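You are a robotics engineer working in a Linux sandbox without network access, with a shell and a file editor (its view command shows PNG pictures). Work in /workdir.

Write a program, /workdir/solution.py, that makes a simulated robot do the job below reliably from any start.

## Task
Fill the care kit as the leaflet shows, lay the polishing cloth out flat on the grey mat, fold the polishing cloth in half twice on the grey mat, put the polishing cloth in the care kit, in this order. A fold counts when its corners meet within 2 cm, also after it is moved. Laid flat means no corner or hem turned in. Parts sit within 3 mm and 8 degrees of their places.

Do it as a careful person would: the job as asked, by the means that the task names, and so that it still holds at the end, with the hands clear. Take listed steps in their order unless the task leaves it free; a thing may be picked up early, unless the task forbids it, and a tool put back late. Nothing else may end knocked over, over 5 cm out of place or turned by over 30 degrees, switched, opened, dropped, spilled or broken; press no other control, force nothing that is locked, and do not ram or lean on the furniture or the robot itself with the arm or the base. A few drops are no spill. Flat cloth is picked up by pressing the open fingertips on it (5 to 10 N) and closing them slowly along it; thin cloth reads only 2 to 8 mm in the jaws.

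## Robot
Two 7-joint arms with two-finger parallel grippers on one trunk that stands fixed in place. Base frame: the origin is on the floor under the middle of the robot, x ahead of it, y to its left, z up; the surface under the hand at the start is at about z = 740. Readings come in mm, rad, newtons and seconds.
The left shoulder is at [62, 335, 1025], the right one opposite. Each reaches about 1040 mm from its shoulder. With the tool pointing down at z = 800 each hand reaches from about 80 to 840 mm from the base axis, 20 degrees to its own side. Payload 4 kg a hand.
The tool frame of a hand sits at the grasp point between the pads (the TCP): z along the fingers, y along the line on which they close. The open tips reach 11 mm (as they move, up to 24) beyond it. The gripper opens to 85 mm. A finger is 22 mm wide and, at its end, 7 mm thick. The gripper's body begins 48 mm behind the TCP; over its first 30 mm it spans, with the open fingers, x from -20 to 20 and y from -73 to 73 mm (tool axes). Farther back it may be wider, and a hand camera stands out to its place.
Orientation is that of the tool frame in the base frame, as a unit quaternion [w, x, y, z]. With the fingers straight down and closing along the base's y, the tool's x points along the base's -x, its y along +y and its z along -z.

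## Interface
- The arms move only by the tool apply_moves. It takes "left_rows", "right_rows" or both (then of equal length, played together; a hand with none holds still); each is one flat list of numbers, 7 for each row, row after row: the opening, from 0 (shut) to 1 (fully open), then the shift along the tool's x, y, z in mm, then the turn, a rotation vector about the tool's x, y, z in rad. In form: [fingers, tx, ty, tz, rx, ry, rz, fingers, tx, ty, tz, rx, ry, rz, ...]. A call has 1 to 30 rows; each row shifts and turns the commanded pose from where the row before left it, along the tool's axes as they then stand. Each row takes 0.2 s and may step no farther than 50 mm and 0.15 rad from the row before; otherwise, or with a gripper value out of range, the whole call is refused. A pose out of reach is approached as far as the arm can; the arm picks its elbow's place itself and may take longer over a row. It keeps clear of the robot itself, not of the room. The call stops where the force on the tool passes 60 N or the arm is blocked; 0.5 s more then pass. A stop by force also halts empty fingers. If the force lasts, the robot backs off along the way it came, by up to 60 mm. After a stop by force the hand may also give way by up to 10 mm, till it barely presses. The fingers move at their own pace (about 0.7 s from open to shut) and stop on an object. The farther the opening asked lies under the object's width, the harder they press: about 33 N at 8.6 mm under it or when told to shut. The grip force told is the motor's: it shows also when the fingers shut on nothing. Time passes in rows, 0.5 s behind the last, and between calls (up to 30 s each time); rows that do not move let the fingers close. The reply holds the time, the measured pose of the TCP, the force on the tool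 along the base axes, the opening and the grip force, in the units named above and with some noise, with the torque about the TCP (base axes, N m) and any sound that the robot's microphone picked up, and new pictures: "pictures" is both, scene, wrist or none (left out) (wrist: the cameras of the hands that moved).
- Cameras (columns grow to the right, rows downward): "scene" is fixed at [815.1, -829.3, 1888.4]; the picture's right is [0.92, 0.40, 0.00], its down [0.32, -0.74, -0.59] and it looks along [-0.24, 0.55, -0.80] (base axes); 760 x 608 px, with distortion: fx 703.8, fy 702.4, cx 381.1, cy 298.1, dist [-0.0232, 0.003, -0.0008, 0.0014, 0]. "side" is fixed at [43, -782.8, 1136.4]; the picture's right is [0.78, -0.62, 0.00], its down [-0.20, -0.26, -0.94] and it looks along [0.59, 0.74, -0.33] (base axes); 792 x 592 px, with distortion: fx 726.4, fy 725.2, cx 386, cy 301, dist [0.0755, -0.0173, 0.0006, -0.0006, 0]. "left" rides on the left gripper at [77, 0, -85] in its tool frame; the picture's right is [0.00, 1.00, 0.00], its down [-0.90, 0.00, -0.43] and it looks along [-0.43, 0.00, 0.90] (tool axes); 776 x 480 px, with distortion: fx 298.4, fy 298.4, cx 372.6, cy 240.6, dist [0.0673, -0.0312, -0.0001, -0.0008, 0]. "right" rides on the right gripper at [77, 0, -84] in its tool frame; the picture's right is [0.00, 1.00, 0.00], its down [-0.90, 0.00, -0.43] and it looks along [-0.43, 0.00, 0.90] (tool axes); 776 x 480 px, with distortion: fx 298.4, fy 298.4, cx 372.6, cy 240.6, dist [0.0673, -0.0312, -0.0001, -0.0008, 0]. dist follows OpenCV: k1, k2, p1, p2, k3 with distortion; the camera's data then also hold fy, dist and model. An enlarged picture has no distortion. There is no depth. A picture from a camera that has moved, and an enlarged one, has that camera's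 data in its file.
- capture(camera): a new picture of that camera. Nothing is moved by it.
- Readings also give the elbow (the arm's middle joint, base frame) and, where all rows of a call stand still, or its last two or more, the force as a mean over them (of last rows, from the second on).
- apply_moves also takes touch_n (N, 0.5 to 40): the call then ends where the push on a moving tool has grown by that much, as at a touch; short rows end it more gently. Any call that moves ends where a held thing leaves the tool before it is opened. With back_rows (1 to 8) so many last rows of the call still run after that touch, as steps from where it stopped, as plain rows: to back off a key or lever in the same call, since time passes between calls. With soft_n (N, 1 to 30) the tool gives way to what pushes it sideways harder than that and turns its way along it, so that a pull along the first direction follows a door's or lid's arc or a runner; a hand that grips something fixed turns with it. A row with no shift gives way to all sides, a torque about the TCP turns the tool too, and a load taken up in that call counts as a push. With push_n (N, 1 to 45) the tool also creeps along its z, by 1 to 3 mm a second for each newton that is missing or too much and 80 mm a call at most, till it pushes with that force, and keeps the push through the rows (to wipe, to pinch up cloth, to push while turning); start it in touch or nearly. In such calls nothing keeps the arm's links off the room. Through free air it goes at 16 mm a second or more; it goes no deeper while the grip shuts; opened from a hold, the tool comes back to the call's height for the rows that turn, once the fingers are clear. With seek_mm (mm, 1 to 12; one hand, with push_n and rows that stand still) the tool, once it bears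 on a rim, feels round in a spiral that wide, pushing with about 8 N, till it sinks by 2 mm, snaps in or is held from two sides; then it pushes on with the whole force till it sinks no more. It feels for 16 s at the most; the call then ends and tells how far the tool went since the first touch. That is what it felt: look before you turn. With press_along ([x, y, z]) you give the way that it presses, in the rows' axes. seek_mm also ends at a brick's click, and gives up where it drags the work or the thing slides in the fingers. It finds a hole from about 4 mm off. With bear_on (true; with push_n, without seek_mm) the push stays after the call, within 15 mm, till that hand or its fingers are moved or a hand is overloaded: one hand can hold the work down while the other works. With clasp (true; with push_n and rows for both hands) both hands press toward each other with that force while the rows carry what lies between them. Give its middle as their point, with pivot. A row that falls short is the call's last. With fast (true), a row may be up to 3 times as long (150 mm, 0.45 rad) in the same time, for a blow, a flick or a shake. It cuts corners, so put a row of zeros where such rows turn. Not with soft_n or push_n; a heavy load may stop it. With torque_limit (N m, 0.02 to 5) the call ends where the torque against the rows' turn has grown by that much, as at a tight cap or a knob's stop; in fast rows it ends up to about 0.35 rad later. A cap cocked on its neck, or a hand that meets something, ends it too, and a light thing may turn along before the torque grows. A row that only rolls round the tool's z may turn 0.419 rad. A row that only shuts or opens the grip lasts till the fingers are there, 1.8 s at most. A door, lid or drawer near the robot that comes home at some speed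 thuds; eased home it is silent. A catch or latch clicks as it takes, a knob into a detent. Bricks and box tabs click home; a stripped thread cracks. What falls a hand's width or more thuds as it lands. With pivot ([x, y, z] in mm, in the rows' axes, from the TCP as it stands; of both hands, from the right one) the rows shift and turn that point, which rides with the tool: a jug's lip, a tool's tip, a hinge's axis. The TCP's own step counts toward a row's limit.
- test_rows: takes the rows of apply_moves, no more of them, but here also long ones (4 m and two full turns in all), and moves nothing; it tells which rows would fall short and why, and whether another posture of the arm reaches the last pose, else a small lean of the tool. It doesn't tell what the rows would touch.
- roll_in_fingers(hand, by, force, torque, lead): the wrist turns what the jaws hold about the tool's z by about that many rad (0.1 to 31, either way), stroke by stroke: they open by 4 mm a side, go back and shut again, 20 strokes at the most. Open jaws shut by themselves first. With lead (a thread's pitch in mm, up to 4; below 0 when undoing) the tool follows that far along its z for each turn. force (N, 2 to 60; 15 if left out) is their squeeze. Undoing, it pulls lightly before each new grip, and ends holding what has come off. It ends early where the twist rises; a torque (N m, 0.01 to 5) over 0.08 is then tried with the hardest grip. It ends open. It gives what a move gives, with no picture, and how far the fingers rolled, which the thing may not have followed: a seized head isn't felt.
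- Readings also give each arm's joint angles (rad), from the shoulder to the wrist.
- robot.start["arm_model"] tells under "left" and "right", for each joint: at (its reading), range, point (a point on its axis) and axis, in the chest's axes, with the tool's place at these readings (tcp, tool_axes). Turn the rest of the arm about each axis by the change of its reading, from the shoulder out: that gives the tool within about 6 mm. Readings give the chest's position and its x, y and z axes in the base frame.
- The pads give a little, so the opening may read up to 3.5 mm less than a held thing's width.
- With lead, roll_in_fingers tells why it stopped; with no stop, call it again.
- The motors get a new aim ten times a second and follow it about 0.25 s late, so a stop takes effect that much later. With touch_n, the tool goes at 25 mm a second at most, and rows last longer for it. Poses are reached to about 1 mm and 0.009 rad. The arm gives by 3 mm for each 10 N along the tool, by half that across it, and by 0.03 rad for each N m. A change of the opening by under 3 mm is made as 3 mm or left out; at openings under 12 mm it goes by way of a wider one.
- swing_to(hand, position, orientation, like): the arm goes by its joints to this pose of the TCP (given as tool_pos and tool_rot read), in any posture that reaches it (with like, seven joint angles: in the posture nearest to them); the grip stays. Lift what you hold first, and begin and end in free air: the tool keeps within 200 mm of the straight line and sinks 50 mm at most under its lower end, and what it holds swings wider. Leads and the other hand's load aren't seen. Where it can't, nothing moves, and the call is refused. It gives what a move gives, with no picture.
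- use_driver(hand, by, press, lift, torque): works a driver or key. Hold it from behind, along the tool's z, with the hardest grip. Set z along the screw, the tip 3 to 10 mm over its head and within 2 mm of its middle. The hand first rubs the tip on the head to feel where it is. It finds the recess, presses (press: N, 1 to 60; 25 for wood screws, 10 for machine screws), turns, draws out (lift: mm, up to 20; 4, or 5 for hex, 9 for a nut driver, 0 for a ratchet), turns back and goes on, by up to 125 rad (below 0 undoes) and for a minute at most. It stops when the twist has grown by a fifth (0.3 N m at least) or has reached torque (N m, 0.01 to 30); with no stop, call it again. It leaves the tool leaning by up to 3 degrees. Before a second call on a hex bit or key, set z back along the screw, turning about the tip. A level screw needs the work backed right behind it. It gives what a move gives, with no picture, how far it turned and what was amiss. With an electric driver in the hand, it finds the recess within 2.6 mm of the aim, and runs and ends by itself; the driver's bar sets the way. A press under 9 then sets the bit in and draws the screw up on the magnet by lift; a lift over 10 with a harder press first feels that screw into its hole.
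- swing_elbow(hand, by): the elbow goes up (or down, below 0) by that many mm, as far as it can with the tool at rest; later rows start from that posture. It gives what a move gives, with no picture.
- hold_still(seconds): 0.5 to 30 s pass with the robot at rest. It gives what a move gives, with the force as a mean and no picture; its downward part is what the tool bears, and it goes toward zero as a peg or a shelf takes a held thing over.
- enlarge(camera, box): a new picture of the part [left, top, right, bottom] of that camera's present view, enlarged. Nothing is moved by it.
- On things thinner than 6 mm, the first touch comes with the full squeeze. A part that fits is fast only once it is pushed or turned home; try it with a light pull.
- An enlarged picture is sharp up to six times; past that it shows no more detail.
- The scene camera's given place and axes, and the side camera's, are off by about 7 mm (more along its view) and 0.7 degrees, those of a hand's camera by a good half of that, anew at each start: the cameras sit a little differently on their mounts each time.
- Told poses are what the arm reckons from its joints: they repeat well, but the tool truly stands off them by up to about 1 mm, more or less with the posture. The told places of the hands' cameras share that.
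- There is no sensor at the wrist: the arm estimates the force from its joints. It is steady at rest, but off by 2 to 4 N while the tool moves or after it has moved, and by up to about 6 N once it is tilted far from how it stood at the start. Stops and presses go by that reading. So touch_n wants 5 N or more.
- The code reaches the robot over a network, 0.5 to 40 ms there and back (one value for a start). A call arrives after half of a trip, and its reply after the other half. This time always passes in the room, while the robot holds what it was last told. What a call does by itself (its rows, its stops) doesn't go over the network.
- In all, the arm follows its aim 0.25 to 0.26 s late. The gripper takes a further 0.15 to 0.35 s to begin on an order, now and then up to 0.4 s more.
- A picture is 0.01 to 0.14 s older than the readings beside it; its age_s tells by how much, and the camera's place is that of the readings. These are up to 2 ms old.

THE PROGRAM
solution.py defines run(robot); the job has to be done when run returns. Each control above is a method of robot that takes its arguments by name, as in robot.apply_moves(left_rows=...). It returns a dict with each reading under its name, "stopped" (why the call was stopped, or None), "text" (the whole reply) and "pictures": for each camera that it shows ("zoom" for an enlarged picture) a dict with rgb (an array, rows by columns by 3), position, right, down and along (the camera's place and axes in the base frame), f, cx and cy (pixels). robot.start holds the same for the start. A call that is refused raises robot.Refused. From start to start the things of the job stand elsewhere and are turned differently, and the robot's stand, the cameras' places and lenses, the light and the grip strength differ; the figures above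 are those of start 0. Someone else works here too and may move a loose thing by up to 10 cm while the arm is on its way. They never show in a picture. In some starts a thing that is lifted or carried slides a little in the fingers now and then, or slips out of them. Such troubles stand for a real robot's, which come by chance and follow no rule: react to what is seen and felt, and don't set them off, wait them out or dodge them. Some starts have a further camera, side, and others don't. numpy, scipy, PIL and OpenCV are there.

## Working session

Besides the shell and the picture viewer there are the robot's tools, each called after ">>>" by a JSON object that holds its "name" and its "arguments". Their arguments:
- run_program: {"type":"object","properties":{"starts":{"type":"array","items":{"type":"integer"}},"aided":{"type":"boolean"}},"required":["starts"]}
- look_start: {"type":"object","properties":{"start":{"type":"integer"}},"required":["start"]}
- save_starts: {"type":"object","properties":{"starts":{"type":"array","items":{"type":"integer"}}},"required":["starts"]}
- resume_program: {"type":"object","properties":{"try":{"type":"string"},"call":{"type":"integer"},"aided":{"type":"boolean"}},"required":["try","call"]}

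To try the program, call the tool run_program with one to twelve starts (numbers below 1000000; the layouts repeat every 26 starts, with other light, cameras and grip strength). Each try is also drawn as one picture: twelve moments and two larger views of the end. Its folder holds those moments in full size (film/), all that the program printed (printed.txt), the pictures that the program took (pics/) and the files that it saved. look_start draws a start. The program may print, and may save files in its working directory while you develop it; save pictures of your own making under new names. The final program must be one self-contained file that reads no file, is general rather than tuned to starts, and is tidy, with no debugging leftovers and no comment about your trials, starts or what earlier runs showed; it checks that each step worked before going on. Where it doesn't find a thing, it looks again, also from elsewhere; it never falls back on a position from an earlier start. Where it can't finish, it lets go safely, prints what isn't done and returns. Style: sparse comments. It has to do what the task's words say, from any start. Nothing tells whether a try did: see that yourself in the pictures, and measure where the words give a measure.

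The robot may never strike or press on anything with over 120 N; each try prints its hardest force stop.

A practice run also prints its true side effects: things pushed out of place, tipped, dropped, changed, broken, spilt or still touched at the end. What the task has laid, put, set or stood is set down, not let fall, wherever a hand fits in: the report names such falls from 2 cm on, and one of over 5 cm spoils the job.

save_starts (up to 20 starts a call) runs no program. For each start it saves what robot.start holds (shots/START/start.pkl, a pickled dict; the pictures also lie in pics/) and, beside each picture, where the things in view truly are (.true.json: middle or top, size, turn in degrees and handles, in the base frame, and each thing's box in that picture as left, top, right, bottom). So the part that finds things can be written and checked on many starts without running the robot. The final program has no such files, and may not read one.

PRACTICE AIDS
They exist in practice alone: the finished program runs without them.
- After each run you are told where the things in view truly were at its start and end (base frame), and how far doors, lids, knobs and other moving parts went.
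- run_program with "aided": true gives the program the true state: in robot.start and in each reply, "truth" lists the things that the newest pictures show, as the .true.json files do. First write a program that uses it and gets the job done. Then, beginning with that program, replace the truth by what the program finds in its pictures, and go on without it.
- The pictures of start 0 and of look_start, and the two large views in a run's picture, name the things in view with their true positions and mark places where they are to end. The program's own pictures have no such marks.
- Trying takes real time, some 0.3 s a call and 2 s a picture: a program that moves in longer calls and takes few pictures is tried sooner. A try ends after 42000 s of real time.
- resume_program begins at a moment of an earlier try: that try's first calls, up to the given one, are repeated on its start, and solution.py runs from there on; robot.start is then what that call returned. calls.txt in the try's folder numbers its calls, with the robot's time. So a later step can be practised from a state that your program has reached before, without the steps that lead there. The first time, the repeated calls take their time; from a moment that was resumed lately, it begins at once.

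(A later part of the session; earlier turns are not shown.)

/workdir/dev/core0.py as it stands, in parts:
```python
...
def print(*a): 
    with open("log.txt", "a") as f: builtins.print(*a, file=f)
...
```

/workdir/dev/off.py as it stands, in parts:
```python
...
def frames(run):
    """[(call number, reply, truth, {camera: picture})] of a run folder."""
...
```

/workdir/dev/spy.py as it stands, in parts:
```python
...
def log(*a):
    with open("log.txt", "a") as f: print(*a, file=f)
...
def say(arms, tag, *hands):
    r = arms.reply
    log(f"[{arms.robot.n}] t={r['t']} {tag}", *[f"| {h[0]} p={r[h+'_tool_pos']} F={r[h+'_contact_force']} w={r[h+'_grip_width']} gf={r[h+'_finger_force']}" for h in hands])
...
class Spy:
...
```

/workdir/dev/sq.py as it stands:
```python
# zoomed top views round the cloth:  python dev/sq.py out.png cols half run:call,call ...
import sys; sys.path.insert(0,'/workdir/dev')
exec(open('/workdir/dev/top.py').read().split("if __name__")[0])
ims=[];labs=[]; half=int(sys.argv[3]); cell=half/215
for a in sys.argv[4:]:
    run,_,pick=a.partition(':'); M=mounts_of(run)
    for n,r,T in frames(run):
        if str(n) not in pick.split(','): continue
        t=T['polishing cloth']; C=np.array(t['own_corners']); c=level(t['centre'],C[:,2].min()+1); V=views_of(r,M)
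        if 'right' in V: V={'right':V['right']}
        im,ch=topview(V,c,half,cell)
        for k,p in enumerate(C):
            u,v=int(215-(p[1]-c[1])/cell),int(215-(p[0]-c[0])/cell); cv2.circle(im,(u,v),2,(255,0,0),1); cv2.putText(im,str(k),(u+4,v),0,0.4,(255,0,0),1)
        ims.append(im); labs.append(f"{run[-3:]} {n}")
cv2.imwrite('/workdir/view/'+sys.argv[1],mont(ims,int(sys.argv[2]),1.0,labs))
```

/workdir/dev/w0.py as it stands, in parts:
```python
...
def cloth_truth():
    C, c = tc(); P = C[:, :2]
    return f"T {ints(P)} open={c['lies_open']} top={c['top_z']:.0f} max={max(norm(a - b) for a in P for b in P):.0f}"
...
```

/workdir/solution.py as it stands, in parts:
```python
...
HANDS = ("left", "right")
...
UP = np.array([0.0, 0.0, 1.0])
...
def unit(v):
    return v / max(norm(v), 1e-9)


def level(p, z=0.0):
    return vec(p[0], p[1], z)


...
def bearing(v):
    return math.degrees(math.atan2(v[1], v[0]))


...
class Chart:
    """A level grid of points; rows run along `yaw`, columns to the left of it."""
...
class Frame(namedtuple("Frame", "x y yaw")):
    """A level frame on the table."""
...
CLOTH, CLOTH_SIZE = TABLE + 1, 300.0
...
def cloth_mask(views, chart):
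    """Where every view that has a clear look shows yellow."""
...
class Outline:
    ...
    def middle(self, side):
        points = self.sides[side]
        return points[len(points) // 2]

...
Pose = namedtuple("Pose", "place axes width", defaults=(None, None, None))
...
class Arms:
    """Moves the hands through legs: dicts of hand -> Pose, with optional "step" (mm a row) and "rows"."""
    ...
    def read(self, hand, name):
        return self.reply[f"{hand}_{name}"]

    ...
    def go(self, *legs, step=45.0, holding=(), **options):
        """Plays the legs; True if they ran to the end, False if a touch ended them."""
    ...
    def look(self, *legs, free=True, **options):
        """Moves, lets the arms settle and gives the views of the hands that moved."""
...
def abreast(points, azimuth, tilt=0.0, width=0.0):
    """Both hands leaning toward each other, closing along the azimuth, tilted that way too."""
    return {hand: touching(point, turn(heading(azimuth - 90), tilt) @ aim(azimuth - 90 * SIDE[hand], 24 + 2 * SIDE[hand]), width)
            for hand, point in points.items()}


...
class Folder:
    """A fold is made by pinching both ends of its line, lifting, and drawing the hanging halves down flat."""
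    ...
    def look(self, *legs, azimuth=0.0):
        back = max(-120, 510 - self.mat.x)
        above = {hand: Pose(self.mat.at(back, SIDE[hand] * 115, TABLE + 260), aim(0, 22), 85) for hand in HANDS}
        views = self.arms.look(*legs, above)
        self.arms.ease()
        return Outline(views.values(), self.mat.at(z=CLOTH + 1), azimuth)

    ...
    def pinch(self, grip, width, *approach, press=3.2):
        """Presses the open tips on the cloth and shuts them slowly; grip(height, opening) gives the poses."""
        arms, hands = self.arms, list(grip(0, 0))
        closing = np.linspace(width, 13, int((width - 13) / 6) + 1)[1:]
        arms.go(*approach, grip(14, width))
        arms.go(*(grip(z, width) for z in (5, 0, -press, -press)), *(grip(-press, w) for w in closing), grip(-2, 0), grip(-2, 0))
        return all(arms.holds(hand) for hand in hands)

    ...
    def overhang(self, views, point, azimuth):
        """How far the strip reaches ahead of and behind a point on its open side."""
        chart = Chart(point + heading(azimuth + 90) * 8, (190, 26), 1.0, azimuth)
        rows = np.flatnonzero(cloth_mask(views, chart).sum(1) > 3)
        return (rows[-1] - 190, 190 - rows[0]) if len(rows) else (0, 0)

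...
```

View /workdir/view/a.png

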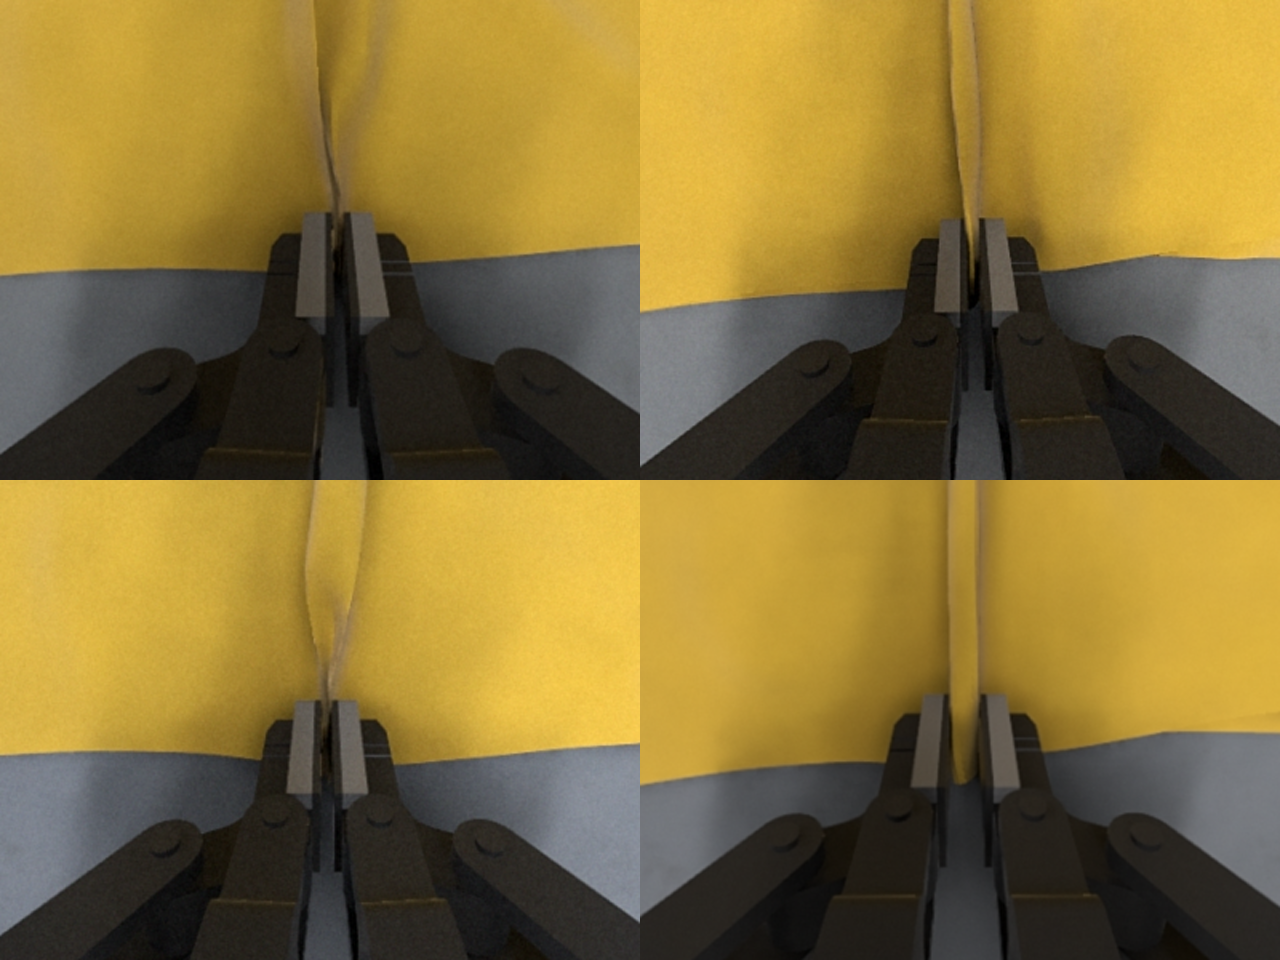

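View /workdir/view/b.png

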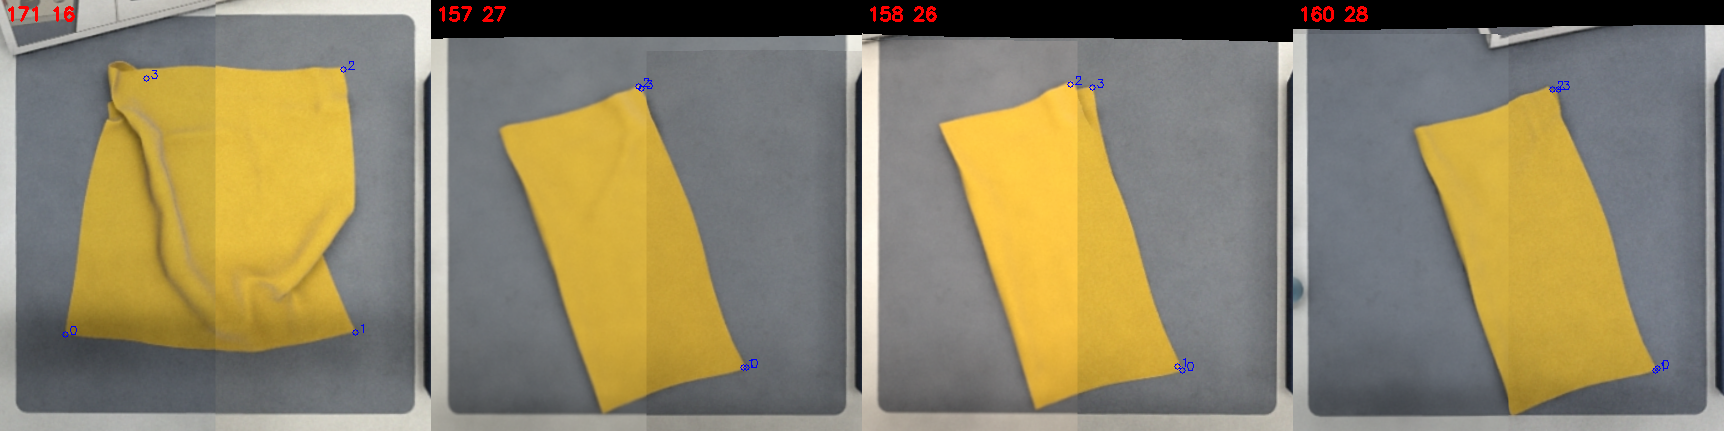

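```bash
cd /workdir; cat > dev/v0.py <<'E'
def resumed(robot, text):
    robot = Spy(robot); arms = Arms(robot)
    m = eval(re.search(r"cal (\[.*?\]) (\[.*?\])", text)[2]); M = eval(re.search(r"(\{'left.*?\})", text)[1], {'array': np.array})
    for h in HANDS: arms.mounts[h][:] = M[h]; arms.goal[h] = arms.goal[h]._replace(width=85 if arms.goal[h].width > 84 else arms.goal[h].width)
    log(text); mat = Frame(m[0] + 0.5, m[1], 0); return arms, Folder(arms, mat, Frame(mat.x + 92, mat.y - 322, 0))
def snap(arms, centre, half=170, cam='side'):
    if cam not in CAMS:
        try: CAMS[cam] = arms.robot.capture(camera=cam)['pictures'][cam]
        except Exception: CAMS[cam] = None
    c = CAMS[cam]
    if c is None: return
    d = centre - c["position"]; z = d @ c["along"]; u, v = c["cx"] + c["f"] * d @ c["right"] / z, c["cy"] + c["f"] * d @ c["down"] / z
    k = half * c["f"] / z; H, W = c["rgb"].shape[:2]
    arms.robot.enlarge(camera=cam, box=[int(max(0, u - k)), int(max(0, v - k * .78)), int(min(W, u + k)), int(min(H, v + k * .78))])
CAMS = {}
def variant():
    """Counts the runs of this solution, so that several resumes in a row try several variants."""
    mine = int(os.path.basename(os.getcwd())[:3]) if os.path.basename(os.getcwd())[:3].isdigit() else 0
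    return mine - FIRST
E
cat > dev/mkr.sh <<'E'
#!/bin/bash
# dev/mkr.sh source_run experiment.py : builds a resume experiment
cd /workdir; n=$(ls runs | tail -1 | cut -c1-3); cat src/[a-h]_*.py dev/spy.py dev/w0.py dev/v0.py "$2" > solution.py
echo "FIRST = $((10#$n + 1))" >> solution.py; echo "CAL = \"$(grep -h '^cal' runs/$1/log.txt | head -1)\"" >> solution.py; python -c "compile(open('solution.py').read(),'s','exec')"
E
chmod +x dev/mkr.sh
cat > dev/e1.py <<'E'
def edge_reach(view, point, across, along):
    chart = Chart(level(point, CLOTH), (30, 40), 0.5, bearing(-across))
    m = cloth_mask([view], chart)
    return [np.flatnonzero(m[:, int(80 + s * 2)]).max() * 0.5 - 30 for s in along]
def run(robot):
    arms, f = resumed(robot, CAL); log(os.getcwd(), variant())
    pull, press, width, inset = [(14, 2.0, 50, 6.2), (20, 1.0, 44, 7)][variant() % 2]
    strip = f.look(azimuth=20)
    folded, free = strip.middle(0), strip.middle(2); across = unit(folded - free); az = bearing(across) - 90
    left = folded - across * (12 + pull * 0.35) + UP
    def L(s, z, w=width): return abreast({"left": left + across * s + UP * z}, az, 0, w)
    def R(s, z, w=width): return abreast({"right": free + across * s + UP * z}, az, 0, w)
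    v = arms.look({**L(0, 70), **R(-10, 70)}, {**L(0, 14), **R(-25, 25)}); log('edge', edge_reach(v["right"], free, across, (-28, 0, 28)))
    arms.go(*(L(0, z) for z in (5, 0, -press, -press)), {**L(pull, -press), "rows": 4}, L(pull, -press))
    v = arms.look({"right": Pose()}, free=False); e = edge_reach(v["right"], free, across, (-28, 0, 28)); log('edge', e, cloth_truth()); say(arms, 'pulled', *HANDS)
    s = inset - (e[0] + e[2]) / 2
    def grip(z, w): return {**L(pull, min(z, -press), w), **R(s, z, w)}
    f.pinch(grip, width)
    v = arms.look({h: Pose() for h in HANDS}, free=False); f.overhang([v["right"]], free + across * s, az)
E
dev/mkr.sh 024_start157 dev/e1.py
```

```text
(no output)
```

>>> {"name": "resume_program", "arguments": {"try": "runs/024_start157", "call": 27, "aided": true}}

```text
start 157: the program ran to its end; ended at 129 s after 7 calls; force stops 0; side effects: ck cloth is still touched; picture: runs/025_start157/film.png
truly, at the start (base frame, mm): link tube middle [663.0, 289.0, 769.0], turned 45.0 degrees; cleaner bottle middle [741.0, 306.0, 776.0], turned 0.0 degrees; polish tin middle [769.0, 427.0, 754.0], turned 79.0 degrees; black loupe middle [667.0, 229.0, 757.0], turned 131.0 degrees; polishing cloth middle [710.0, -27.0, 748.0], its own corners [[600.0, 24.0, 741.0], [531.0, -37.0, 748.0], [783.0, -134.0, 741.0], [853.0, 94.0, 741.0]], 44% lying open; grey mat top [715.0, -10.0, 740.0], turned -90.0 degrees; care kit top [657.0, -332.0, 745.0], turned -90.0 degrees
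truly, at the end (base frame, mm): link tube middle [663.0, 289.0, 769.0], turned 45.0 degrees; cleaner bottle middle [741.0, 306.0, 776.0], turned 0.0 degrees; polish tin middle [769.0, 427.0, 754.0], turned 79.0 degrees; black loupe middle [667.0, 229.0, 757.0], turned 131.0 degrees; polishing cloth middle [679.0, 28.0, 743.0], its own corners [[560.0, -86.0, 742.0], [589.0, -90.0, 741.0], [821.0, 7.0, 745.0], [830.0, 24.0, 741.0]], 46% lying open; grey mat top [715.0, -10.0, 740.0], turned -90.0 degrees; care kit top [657.0, -332.0, 745.0], turned -90.0 degrees; care kit middle [695.0, -332.0, 753.0], turned -90.0 degrees; care kit leaflet middle [1020.0, -83.0, 873.0], turned -90.0 degrees
```

```bash
cd /workdir; cut -c1-250 runs/025_start157/log.txt | sed 's/, /,/g'; ls runs/025_start157/pics | grep png; python - <<'E'
import cv2,numpy as np,glob
fs=sorted(glob.glob('runs/025_start157/pics/*_right.png'))[-3:]+sorted(glob.glob('runs/025_start157/pics/*_left.png'))[-1:]
ims=[cv2.imread(f) for f in fs]
cv2.imwrite('view/a.png',np.vstack([np.hstack(ims[:2]),np.hstack(ims[2:])]))
E
```

```text
cal [715,-10,0] [715.0,-10.0,740.0] {'left': array([-1.5, 1.2,-3.1, 2. , 2.7,-1.3]),'right': array([-2.8, 2.5, 9.9, 0.5,-0.7, 0.9])}
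/workdir/runs/025_start157 0
  [1] see A=0.488 L=[300,149,299,144] tips=[94,85,100,96] T [[563,-110],[563,-107],[844,-2],[842,-5]] open=0.51 top=752 max=301
edge [np.float64(0.0),np.float64(1.0),np.float64(-0.5)]
edge [np.float64(-10.0),np.float64(-10.0),np.float64(-11.0)] T [[565,-103],[566,-99],[840,9],[838,6]] open=0.51 top=750 max=297
[4] t=116.5 pulled | l p=[659.5,82.8,764.9] F=[1.0,-1.4,3.0] w=49.6 gf=0.6 | r p=[712.7,-85.3,788.8] F=[0.8,-2.0,-0.3] w=49.6 gf=0.0
   pinch 50 l=4.0/7 r=1.9/26
   overhang [145,147] true far up/low [131,144] near up/low [120,146]
041_left.png
041_right.png
042_left.png
042_right.png
044_left.png
044_right.png
047_right.png
051_left.png
051_right.png
```

View /workdir/view/a.png

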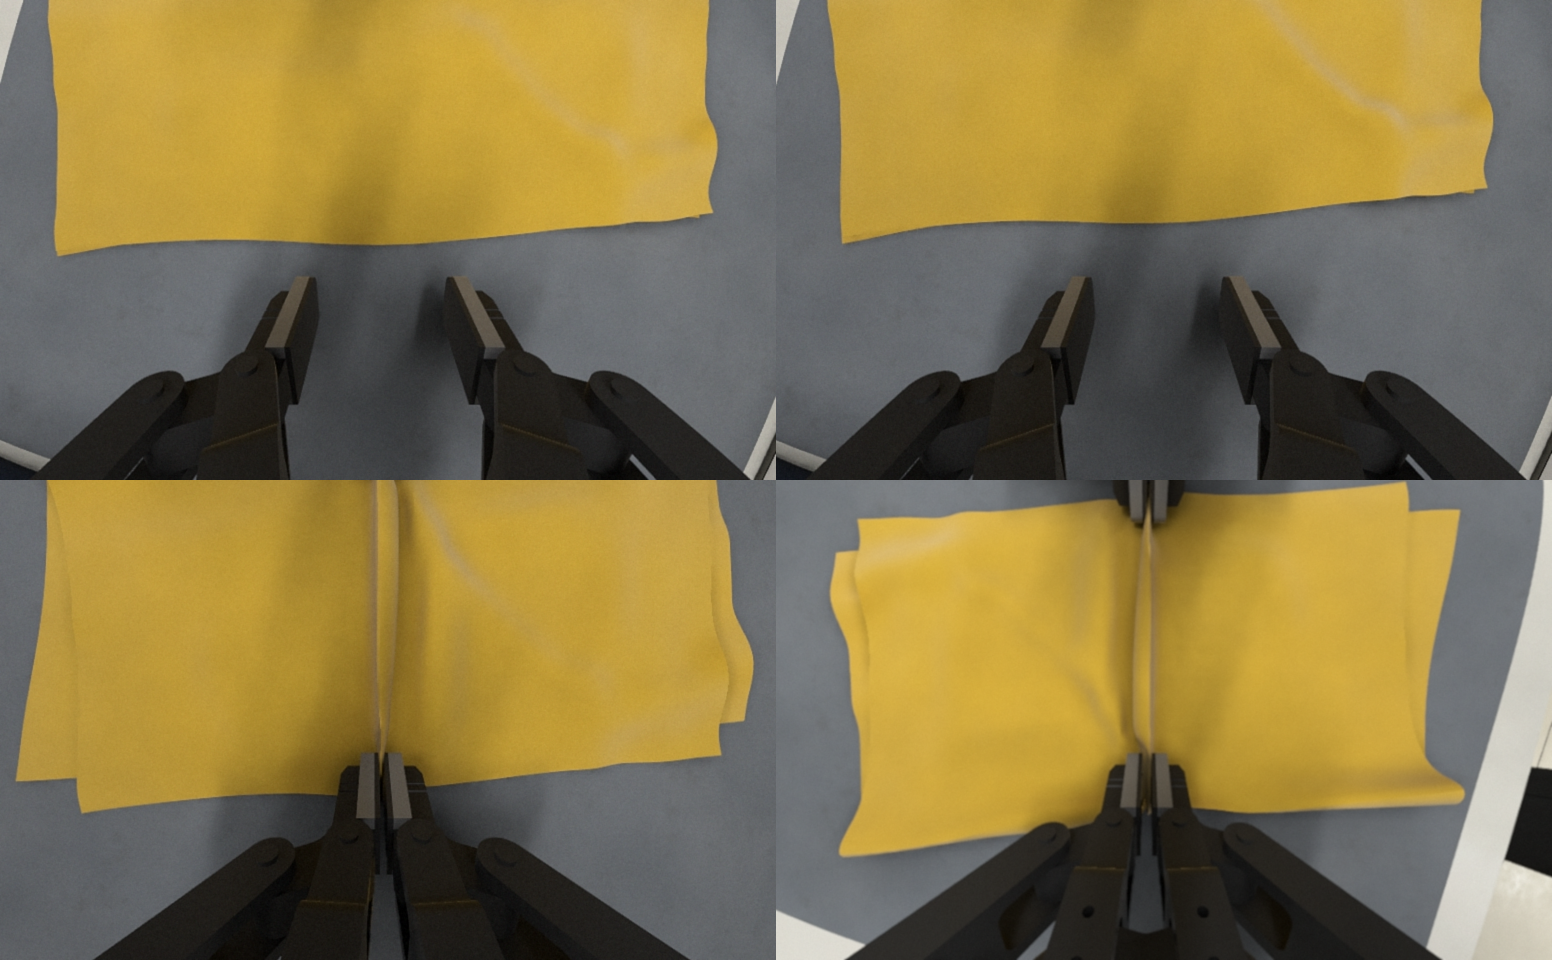

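```bash
cd /workdir; for f in x5 x6 x7 x8 x9 y1 y2; do echo "=== $f"; grep -n -i -E "press|push_n|depth|variant|VAR" dev/$f.py | cut -c1-210 | head -8; done; for d in runs/011_* runs/014_*; do echo $d; grep -i -E "lag|over|press" $d/log.txt $d/printed.txt 2>/dev/null | cut -d: -f2- | cut -c1-200 | head -4; done
```

```text
=== x5
12:        g.r=g.robot.apply_moves(right_rows=[w/85,*z]*6,push_n=f); g.show('push',[h])
15:        g.r=g.robot.apply_moves(right_rows=rows+[0,*z],push_n=f); g.show('shut',[h])
=== x6
4:def unpinch(g,P,R,w,press=2.4,n=4,then=(),shift=None,**kw):
8:        path[h]=[(at(P[h]+UP*z,R[h]),R[h],0) for z in (3,-press,-press)]
9:        path[h]+=[(at(P[h]-UP*press+d*x/w,R[h],x),R[h],x/85) for x in [*np.linspace(0,w,n+1)[1:],w,w]]
13:def pinch3(g,P,R,w,press,pre=(),step=5):
16:        path[h]=[(at(P[h]+UP*z,R[h],w),R[h],w/85) for z in (5,0,-press[h]/2,-press[h],-press[h])]
17:        path[h]+=[(at(P[h]-UP*press[h],R[h],x),R[h],x/85) for x in [*np.linspace(w,0,int(w/step)+1)[1:],0]]
60:def fold2(g,M,C,w,press,lr):
66:    pinch3(g,P,R,w,{'left':press*.7,'right':press},pre=[{h:(at(P[h]+UP*80,R[h]),R[h],w/85) for h in HANDS}]); held(g)
=== x7
1:def trial(g,M,w,press,lean,ws):
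2:    h='right'; print('TRIAL',w,press); C=g.cloth()
5:    g.play({h:[(at(P+UP*z,R,w),R,w/85) for z in (30,14,5,0,-press/2,-press,-press)]}); g.show('down',[h])
8:        g.play({h:[(at(P-UP*press,R,v),R,v/85) for v in np.linspace(x,x1,int((x-x1)/5)+1)[1:]]}); x=x1; g.show('close',[h])
16:    w,press,lean=[(64,3.5,8),(64,12,8)][runno()%2]
17:    trial(g,M,w,press,lean,(54,44,34,22))
=== x8
4:def unpinch(g,P,R,w,press=2.4,n=4,then=(),shift=None,**kw):
8:        path[h]=[(at(P[h]+UP*z,R[h]),R[h],0) for z in (3,-press,-press)]
9:        path[h]+=[(at(P[h]-UP*press+d*x/w,R[h],x),R[h],x/85) for x in [*np.linspace(0,w,n+1)[1:],w,w]]
13:def pinch3(g,P,R,w,press,pre=(),step=5):
16:        path[h]=[(at(P[h]+UP*z,R[h],w),R[h],w/85) for z in (5,0,-press[h]/2,-press[h],-press[h])]
17:        path[h]+=[(at(P[h]-UP*press[h],R[h],x),R[h],x/85) for x in [*np.linspace(w,0,int(w/step)+1)[1:],0]]
46:def gather(g,P,R,w,press=3.5,pre=()):
49:        path[h]=[(at(P[h]+UP*z,R[h],w),R[h],w/85) for z in (5,0,-press,-press)]
=== x9
4:def unpinch(g,P,R,w,press=2.4,n=4,then=(),shift=None,**kw):
8:        path[h]=[(at(P[h]+UP*z,R[h]),R[h],0) for z in (3,-press,-press)]
9:        path[h]+=[(at(P[h]-UP*press+d*x/w,R[h],x),R[h],x/85) for x in [*np.linspace(0,w,n+1)[1:],w,w]]
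15:def gather(g,P,R,w,press=3.2,pre=(),tries=2):
18:        path[h]=[(at(P[h]+UP*z,R[h],w),R[h],w/85) for z in (5,0,-press,-press)]
19:        path[h]+=[(at(P[h]-UP*press,R[h],x),R[h],x/85) for x in np.linspace(w,13,int((w-13)/6)+1)[1:]]
20:        path[h]+=[(at(P[h]-UP*press*.6,R[h],0),R[h],0)]*2
23:    if miss and tries: gather(g,{h:P[h] for h in miss},R,w+8,press,pre=[{h:(at(P[h]+UP*14,R[h]),) for h in miss}],tries=tries-1)
=== y1
=== y2
runs/011_start111
runs/011_start137
runs/011_start33
runs/011_start59
runs/011_start7
runs/011_start85
runs/014_start111
runs/014_start137
runs/014_start33
runs/014_start59
runs/014_start7
runs/014_start85
```

```bash
cd /workdir; for s in 162 167; do echo == $s; cut -c1-200 runs/024_start$s/log.txt | sed 's/, /,/g' | sed -n '/fold_twice/,$p' | grep -v swing; done; python - <<'E'
exec(open('/workdir/dev/off.py').read())
print([k for k,r,T in frames('024_start162')])
E
python dev/sq.py a.png 4 130 024_start162:32,33,34,37,38,39 024_start167:35,41
```

```text
== 162
[25] t=103.1 fold_twice
   pinch 50 l=2.3/22 r=5.3/5
   overhang [146,131] true far up/low [135,146] near up/low [122,130]
    hang l=2.3/23 r=2.1/23 ten -0.4 [[564,-59,747],[565,-63,757],[598,-14,742],[602,-17,741]]
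  [34] see A=0.272 L=[139,150,138,168] tips=[101,99,121,99,97] T [[691,34],[689,21],[679,64],[688,67]] open=0.29 top=764 max=46
[34] t=137.7 square_up
   excess [543,-21,47] [13,27]
    along l=85.1/0 r=12.0/0 ten 0.0 [[691,34,741],[689,21,742],[679,64,743],[688,67,742]]
  [38] see A=0.262 L=[140,151,160,141] tips=[104,96,99,104,97] T [[684,42],[676,36],[675,69],[684,70]] open=0.28 top=765 max=35
   excess [544,-21,48] [11,13]
[38] t=155.3 stow
   pinch 60 l=4.4/5 r=3.7/23
    plough l=4.4/5 r=3.7/23 ten -0.4 [[694,43,744],[686,36,743],[684,72,743],[691,73,741]]
    hang l=3.9/5 r=3.7/23 ten 1.4 [[643,68,759],[631,56,757],[659,87,797],[657,95,792]]
  [47] see A=0.136 L=[82,173,58,162] tips=[102,81,122,117,120,75] T [[511,-423],[478,-461],[504,-364],[500,-352]] open=0.15 top=812 max=111
== 167
[27] t=92.4 fold_twice
   pinch 42 l=3.6/7 r=7.9/16
   overhang [141,136] true far up/low [138,134] near up/low [121,136]
    hang l=2.5/4 r=7.9/15 ten 1.6 [[628,-60,741],[610,-71,764],[636,-26,750],[630,-47,749]]
  [37] see A=0.264 L=[144,148,157,162] tips=[102,98,93,99] T [[707,27],[696,7],[683,45],[694,29]] open=0.28 top=757 max=40
[37] t=131.0 square_up
   excess [539,-27,44] [8,22]
    along l=85.3/0 r=11.5/0 ten -0.4 [[705,25,741],[696,7,741],[683,45,746],[694,28,742]]
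  [41] see A=0.259 L=[144,148,154,159] tips=[102,99,87,98] T [[703,28],[683,21],[683,45],[692,30]] open=0.28 top=756 max=26
   excess [539,-27,44] [6,11]
[41] t=147.2 stow
   pinch 60 l=7.2/7 r=6.8/13
    plough l=7.2/7 r=6.8/13 ten 0.1 [[707,29,741],[685,22,741],[686,51,749],[696,31,744]]
    hang l=6.8/6 r=6.8/12 ten 0.2 [[668,69,771],[645,49,760],[671,65,806],[666,64,784]]
  [50] see A=0.260 L=[157,150,135,149] tips=[105,96,89,119,97] T [[683,-203],[647,-253],[627,-191],[668,-206]] open=0.27 top=768 max=65
[0, 3, 4, 5, 6, 14, 16, 18, 24, 28, 33, 38, 41, 47]
```

View /workdir/view/a.png

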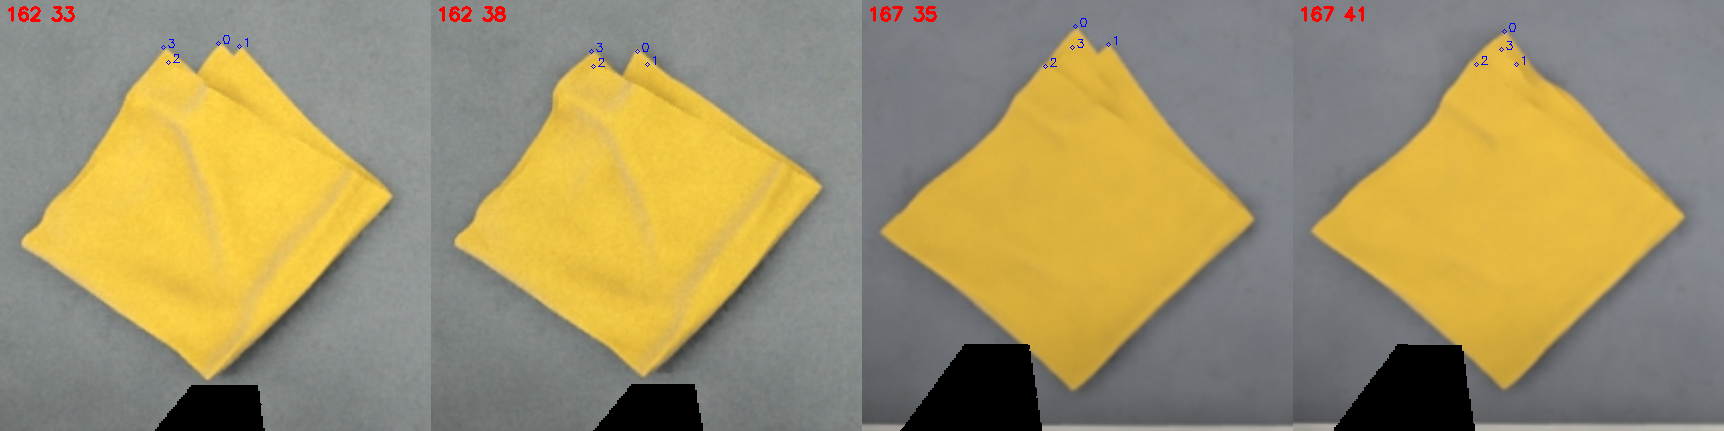

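```bash
cd /workdir; ls; ls src dev runs; wc -l src/*.py
```

```text
dev
pics
runs
shots
solution.py
src
src_v23
start0
view
dev:
core0.py
crop.py
e1.py
fake.py
folds.py
ik.py
last.sh
lg.sh
mk.sh
mkr.sh
mont.py
off.py
rel.py
spy.py
sq.py
t1.py
t2.py
t3.py
t4.py
t5.py
t6.py
t7.py
t8.py
top.py
truth.py
v0.py
v1.py
v2.py
w0.py
w1.py
x1.py
x2.py
x3.py
x4.py
x5.py
x6.py
x7.py
x8.py
x9.py
y1.py
y2.py
z1.py
z2.py
z3.py

runs:
003_start0
004_start0
005_start0
006_start0
006_start1
006_start19
007_start0
007_start104
007_start130
007_start156
007_start182
007_start208
007_start234
007_start26
007_start260
007_start286
007_start52
007_start78
008_start0
008_start1
008_start12
008_start19
008_start6
008_start7
009_start111
009_start137
009_start33
009_start59
009_start7
009_start85
010_start85
011_start111
011_start137
011_start33
011_start59
011_start7
011_start85
012_start59
013_start59
014_start111
014_start137
014_start33
014_start59
014_start7
014_start85
015_start0
015_start1
015_start11
015_start14
015_start15
015_start19
015_start4
015_start7
016_start0
017_start0
017_start1
017_start11
017_start14
017_start19
017_start2
017_start22
017_start3
017_start4
017_start5
017_start6
017_start7
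018_start0
018_start1
018_start11
018_start14
018_start19
018_start2
018_start3
018_start5
018_start6
018_start7
019_start0
019_start1
019_start11
019_start14
019_start15
019_start19
019_start2
019_start22
019_start3
019_start4
019_start6
019_start7
020_start104
020_start105
020_start106
020_start107
020_start108
020_start111
020_start112
020_start115
020_start118
020_start119
020_start120
020_start123
021_start118
022_start118
023_start130
023_start131
023_start132
023_start133
023_start134
023_start135
023_start136
023_start138
023_start141
023_start145
023_start149
023_start152
024_start156
024_start157
024_start158
024_start159
024_start160
024_start161
024_start162
024_start164
024_start167
024_start171
024_start175
024_start178
025_start157

src:
a_base.py
b_view.py
c_site.py
e_cloth_sight.py
f_arms.py
h_cloth.py
   68 src/a_base.py
   88 src/b_view.py
  122 src/c_site.py
   89 src/e_cloth_sight.py
  174 src/f_arms.py
  367 src/h_cloth.py
  908 total
```

```bash
cd /workdir; cat src/a_base.py src/b_view.py src/c_site.py
```

```text
"""Fill the care kit, spread the polishing cloth, fold it twice and lay it in the kit."""
import contextlib
import math
import re
from collections import namedtuple

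import cv2
import numpy as np
from scipy import ndimage
from scipy.optimize import least_squares
from scipy.spatial.transform import Rotation

HANDS = ("left", "right")
SIDE = {"left": 1, "right": -1}
TABLE = 740.0
UP = np.array([0.0, 0.0, 1.0])


class Trouble(Exception):
    """A step that could not be done."""


def vec(*values):
    return np.array(values, float)


def norm(v):
    return float(np.linalg.norm(v))


def unit(v):
    return v / max(norm(v), 1e-9)


def level(p, z=0.0):
    return vec(p[0], p[1], z)


def heading(degrees):
    return vec(math.cos(math.radians(degrees)), math.sin(math.radians(degrees)), 0)


def bearing(v):
    return math.degrees(math.atan2(v[1], v[0]))


def wrap(angle, period=360):
    return (angle + period / 2) % period - period / 2


def turn(axis, degrees):
    return Rotation.from_rotvec(unit(axis) * math.radians(degrees)).as_matrix()


def aim(azimuth=0.0, lean=0.0):
    """Tool axes with the camera on the azimuth side and the fingers leaning that way."""
    return Rotation.from_euler("ZY", [azimuth, -lean], degrees=True).as_matrix() @ np.diag([1.0, -1.0, -1.0])


def tip_length(width):
    return math.sqrt(57.15 ** 2 - (width / 2 - 6) ** 2) - 32.83


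def circle(count):
    angles = np.arange(count) * 2 * math.pi / count
    return np.stack([np.cos(angles), np.sin(angles), np.zeros(count)], 1)


# ---------------------------------------------------------------- pictures

class View:
    """A picture with its camera; `mount` is the camera's (shared, refined) mounting error."""

    def __init__(self, picture, mount, tool=None):
        self.rgb = np.asarray(picture["rgb"], np.float32)
        self.focal = vec(picture["f"], picture.get("fy", picture["f"]))
        self.centre = vec(picture["cx"], picture["cy"])
        self.dist = vec(*picture.get("dist", [0] * 5))
        self.told_place = vec(*picture["position"])
        self.told_axes = np.array([picture[k] for k in ("right", "down", "along")], float).T
        self.mount = mount
        self.clear = np.ones(self.rgb.shape[:2], np.float32)
        if tool is not None:
            self.hide_hand(*tool)

    def pose(self, mount=None):
        mount = self.mount if mount is None else mount
        return (self.told_place + self.told_axes @ mount[:3],
                self.told_axes @ Rotation.from_rotvec(mount[3:] / 300).as_matrix())

    def distort(self, x, y):
        k1, k2, p1, p2, k3 = self.dist
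        r2 = np.minimum(x * x + y * y, 2.6)
        gain = 1 + r2 * (k1 + r2 * (k2 + r2 * k3))
        return (x * gain + 2 * p1 * x * y + p2 * (r2 + 2 * x * x),
                y * gain + p1 * (r2 + 2 * y * y) + 2 * p2 * x * y)

    def project(self, points):
        place, axes = self.pose()
        q = (points - place) @ axes
        depth = np.maximum(q[..., 2], 1.0)
        x, y = np.clip(q[..., 0] / depth, -20, 20), np.clip(q[..., 1] / depth, -20, 20)
        return np.stack(self.distort(x, y), -1) * self.focal + self.centre

    def rays(self, pixels):
        seen = (pixels - self.centre) / self.focal
        ideal = seen.copy()
        for _ in range(12):
            ideal += seen - np.stack(self.distort(ideal[..., 0], ideal[..., 1]), -1)
        return np.concatenate([ideal, np.ones_like(ideal[..., :1])], -1)

    def hit(self, rays, z, mount=None):
        place, axes = self.pose(mount)
        way = rays @ axes.T
        return place + way * ((z - place[2]) / np.minimum(way[..., 2], -1e-3))[..., None]

    def pixel_size(self, points):
        place, axes = self.pose()
        return (points - place) @ axes[:, 2] / self.focal[0]

    def sample(self, image, points):
        """Values of an image of this view at a 2-D array of points in the room."""
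        uv = self.project(points).astype(np.float32)
        return cv2.remap(image, uv[..., 0], uv[..., 1], cv2.INTER_LINEAR, borderValue=0)

    def hide(self, corners):
        outline = cv2.convexHull(np.clip(self.project(corners), -3000, 3000).astype(np.int32))
        cv2.fillConvexPoly(self.clear, outline, 0.0)

    def hide_hand(self, place, axes, width):
        tip, half = tip_length(width), width / 2
        boxes = [(22, -45, 45, -75, -50)]
        for s in (1, -1):
            boxes += [(13, s * (half - 1.5), s * (half + 10), tip - 42, tip + 1.5),
                      (16, s * (half - 1.5), s * (half + 20), tip - 62, tip - 36),
                      (18, s * max(half - 18, 0), s * (half + 30), -75, tip - 54)]
        for x, y0, y1, z0, z1 in boxes:
            self.hide(place + np.array([[a, b, c] for a in (-x, x) for b in (y0, y1) for c in (z0, z1)]) @ axes.T)


class Chart:
    """A level grid of points; rows run along `yaw`, columns to the left of it."""

    def __init__(self, centre, half, cell, yaw=0.0):
        self.cell, self.ahead, self.left = cell, heading(yaw), heading(yaw + 90)
        self.origin = centre - self.ahead * half[0] - self.left * half[1]
        self.points = self.place(*np.mgrid[:int(2 * half[0] / cell) + 1, :int(2 * half[1] / cell) + 1])

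    def place(self, row, col):
        return self.origin + self.cell * (np.multiply.outer(row, self.ahead) + np.multiply.outer(col, self.left))


def peak(image):
    return np.unravel_index(np.argmax(image), image.shape)


# ---------------------------------------------------------------- mat, kit, calibration

MAT_HALF = 200.0
INSERT_TOP, INSERT_HALF = TABLE + 20, (38.0, 108.0)
KIT_FLOOR, KIT_RIM = TABLE + 5, TABLE + 26
SOCKETS = np.array([[0, 81.5, 14.5], [0, 25.7, 22.5], [0, -34.0, 16.5], [0, -83.8, 9.5]])   # x, y, radius


class Frame(namedtuple("Frame", "x y yaw")):
    """A level frame on the table."""

    def at(self, x=0.0, y=0.0, z=TABLE):
        return vec(self.x, self.y, z) + heading(self.yaw) * x + heading(self.yaw + 90) * y

    def local(self, points):
        d = points - vec(self.x, self.y, 0)
        return np.stack([d @ heading(self.yaw), d @ heading(self.yaw + 90)], -1)


def find_mat(views):
    """The grey square: the place where all sides step up to the brighter table."""
    best, n = (0, None), 100
    for yaw in range(-20, 21, 2):
        chart = Chart(vec(640, 0, TABLE), (480, 560), MAT_HALF * 2 / n, yaw)
        score = 0
        for view in views:
            tone = np.log(view.sample(view.rgb.max(2), chart.points) + 10)
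            clear = cv2.erode(view.sample(view.clear, chart.points), np.ones((5, 5))) > 0.99
            for axis in (0, 1):
                step = (np.roll(tone, -2, axis) - np.roll(tone, 2, axis)) * clear
                down, up = (ndimage.uniform_filter1d(1.0 * ((s > 0.18) & (s < 0.8)), n - 6, 1 - axis) for s in (-step, step))
                score += np.roll(down, n // 2, axis) + np.roll(up, -n // 2, axis) * (0.4, 1)[axis]
        score = ndimage.gaussian_filter(score, 2.5)
        score = score[n // 2:-n // 2, n // 2:-n // 2] / len(views)
        if score.max() > best[0]:
            row, col = peak(score)
            best = score.max(), Frame(*chart.place(row + n // 2, col + n // 2)[:2], yaw)
    return best[1] if best[0] > 0.7 else None


def find_kit(view, near, half, yaws=range(-30, 31, 5)):
    """The light insert with its four dark sockets in the dark tray."""
    cell = 2.0
    x, y = np.mgrid[-90:INSERT_HALF[0] + 5:cell, -INSERT_HALF[1] - 4:INSERT_HALF[1] + 5:cell]
    model = (abs(x) < INSERT_HALF[0]) & (abs(y) < INSERT_HALF[1])
    for sx, sy, radius in SOCKETS:
        model &= np.hypot(x - sx, y - sy) > radius
    model = cv2.GaussianBlur(model.astype(np.float32), (0, 0), 1)
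    best = 0, None
    for yaw in yaws:
        chart = Chart(level(near, INSERT_TOP), (half[0] + 90, half[1] + 115), cell, yaw)
        score = cv2.matchTemplate(view.sample(view.rgb[..., 0], chart.points), model, cv2.TM_CCOEFF_NORMED)
        if score.max() > best[0]:
            row, col = peak(score)
            best = score.max(), Frame(*chart.place(row - x[0, 0] / cell, col - y[0, 0] / cell)[:2], yaw)
    return best[1] if best[0] > 0.55 else None


def mat_outline():
    """Edge points with their normals, which point to the brighter side; the leaflet may hide the far edge."""
    along = np.arange(-175, 176, 10.0)[:, None]
    normals = np.repeat(circle(4)[1:], len(along), 0)
    return normals * MAT_HALF + np.tile(along, (3, 1)) * np.cross(UP, normals) + UP * TABLE, normals


def kit_outline(empty=range(4)):
    along = np.arange(-95, 96, 6.0)[:, None] * vec(0, 1, 0)
    points, normals = [along + vec(-INSERT_HALF[0], 0, 0)], [np.tile(vec(1, 0, 0), (len(along), 1))]
    for x, y, radius in SOCKETS[list(empty)]:
        normals.append(circle(int(radius * 1.6)))
        points.append(vec(x, y, 0) + normals[-1] * radius)
    return np.vstack(points) + UP * INSERT_TOP, np.vstack(normals)


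def trace_edges(view, frame, outline, span):
    """Looks for the dark-to-bright step along each normal; gives the rays to those found."""
    axes = turn(UP, frame.yaw)
    points, normals = outline[0] @ axes.T + frame.at(z=0), outline[1] @ axes.T
    size = view.pixel_size(points)
    pitch = np.maximum(size / 2, span / 24)
    steps = np.arange(-30, 31)
    line = points[:, None] + normals[:, None] * (pitch[:, None] * steps)[..., None]
    tone = view.sample(view.rgb[..., 0], line)
    slope = ndimage.gaussian_filter1d(tone, 1.6, axis=1, order=1)
    reach = np.ceil(span / pitch)[:, None]
    k = np.argmax(np.where(abs(steps) <= reach, slope, -1e3), 1)
    rows = np.arange(len(k))
    a, b, c = (slope[rows, k + i] for i in (-1, 0, 1))
    dark, bright = tone[rows, k - 4], tone[rows, k + 4]
    clear = np.where(abs(steps) <= reach + 4, view.sample(view.clear, line), 1).min(1) > 0.99
    good = clear & (size > 0) & (b > a) & (b >= c) & (bright > 1.2 * dark + 5)
    offset = (steps[k] + (a - c) / np.minimum(2 * (a - 2 * b + c), -1e-6)) * pitch
    found = points + normals * offset[:, None]
    return view.rays(view.project(found[good])), outline[0][good], outline[1][good], size[good]


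def edge_errors(view, frame, edges, mount=None):
    rays, points, normals, size = edges
    seen = frame.local(view.hit(rays, points[:, 2], mount))
    return ((seen - points[:, :2]) * normals[:, :2]).sum(1) / size


def calibrate(views, mounts, mat, kit):
    """Fits the mat, the kit and both hand cameras' mounting errors to the edges in all views."""
    outlines = mat_outline(), kit_outline()
    x = vec(*mounts["left"], *mounts["right"], *mat, *kit, 0, 0)
    for spans in ((26, 10), (14, 7), (8, 5), (4, 2.5), (3, 2)):
        frames = Frame(*x[12:15]), Frame(*x[15:18])
        traces = [(HANDS.index(hand), view, i, trace_edges(view, frames[i], outlines[i], spans[i]))
                  for hand, view in views for i in (0, 1)]

        def errors(x):
            found = [edge_errors(view, Frame(*x[12 + 3 * i:15 + 3 * i]), edges, x[6 * h:6 * h + 6]) - x[18 + i] * (spans[0] < 5)
                     for h, view, i, edges in traces]
            return np.concatenate(found + [x[:12] / 6, x[18:]])

        fit = least_squares(errors, x, loss="cauchy", f_scale=spans[0] / 9, max_nfev=30)
        x = fit.x
        mounts["left"][:], mounts["right"][:] = x[:6], x[6:12]
    return Frame(*x[12:15]), Frame(*x[15:18]), float(np.median(abs(fit.fun)))
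```

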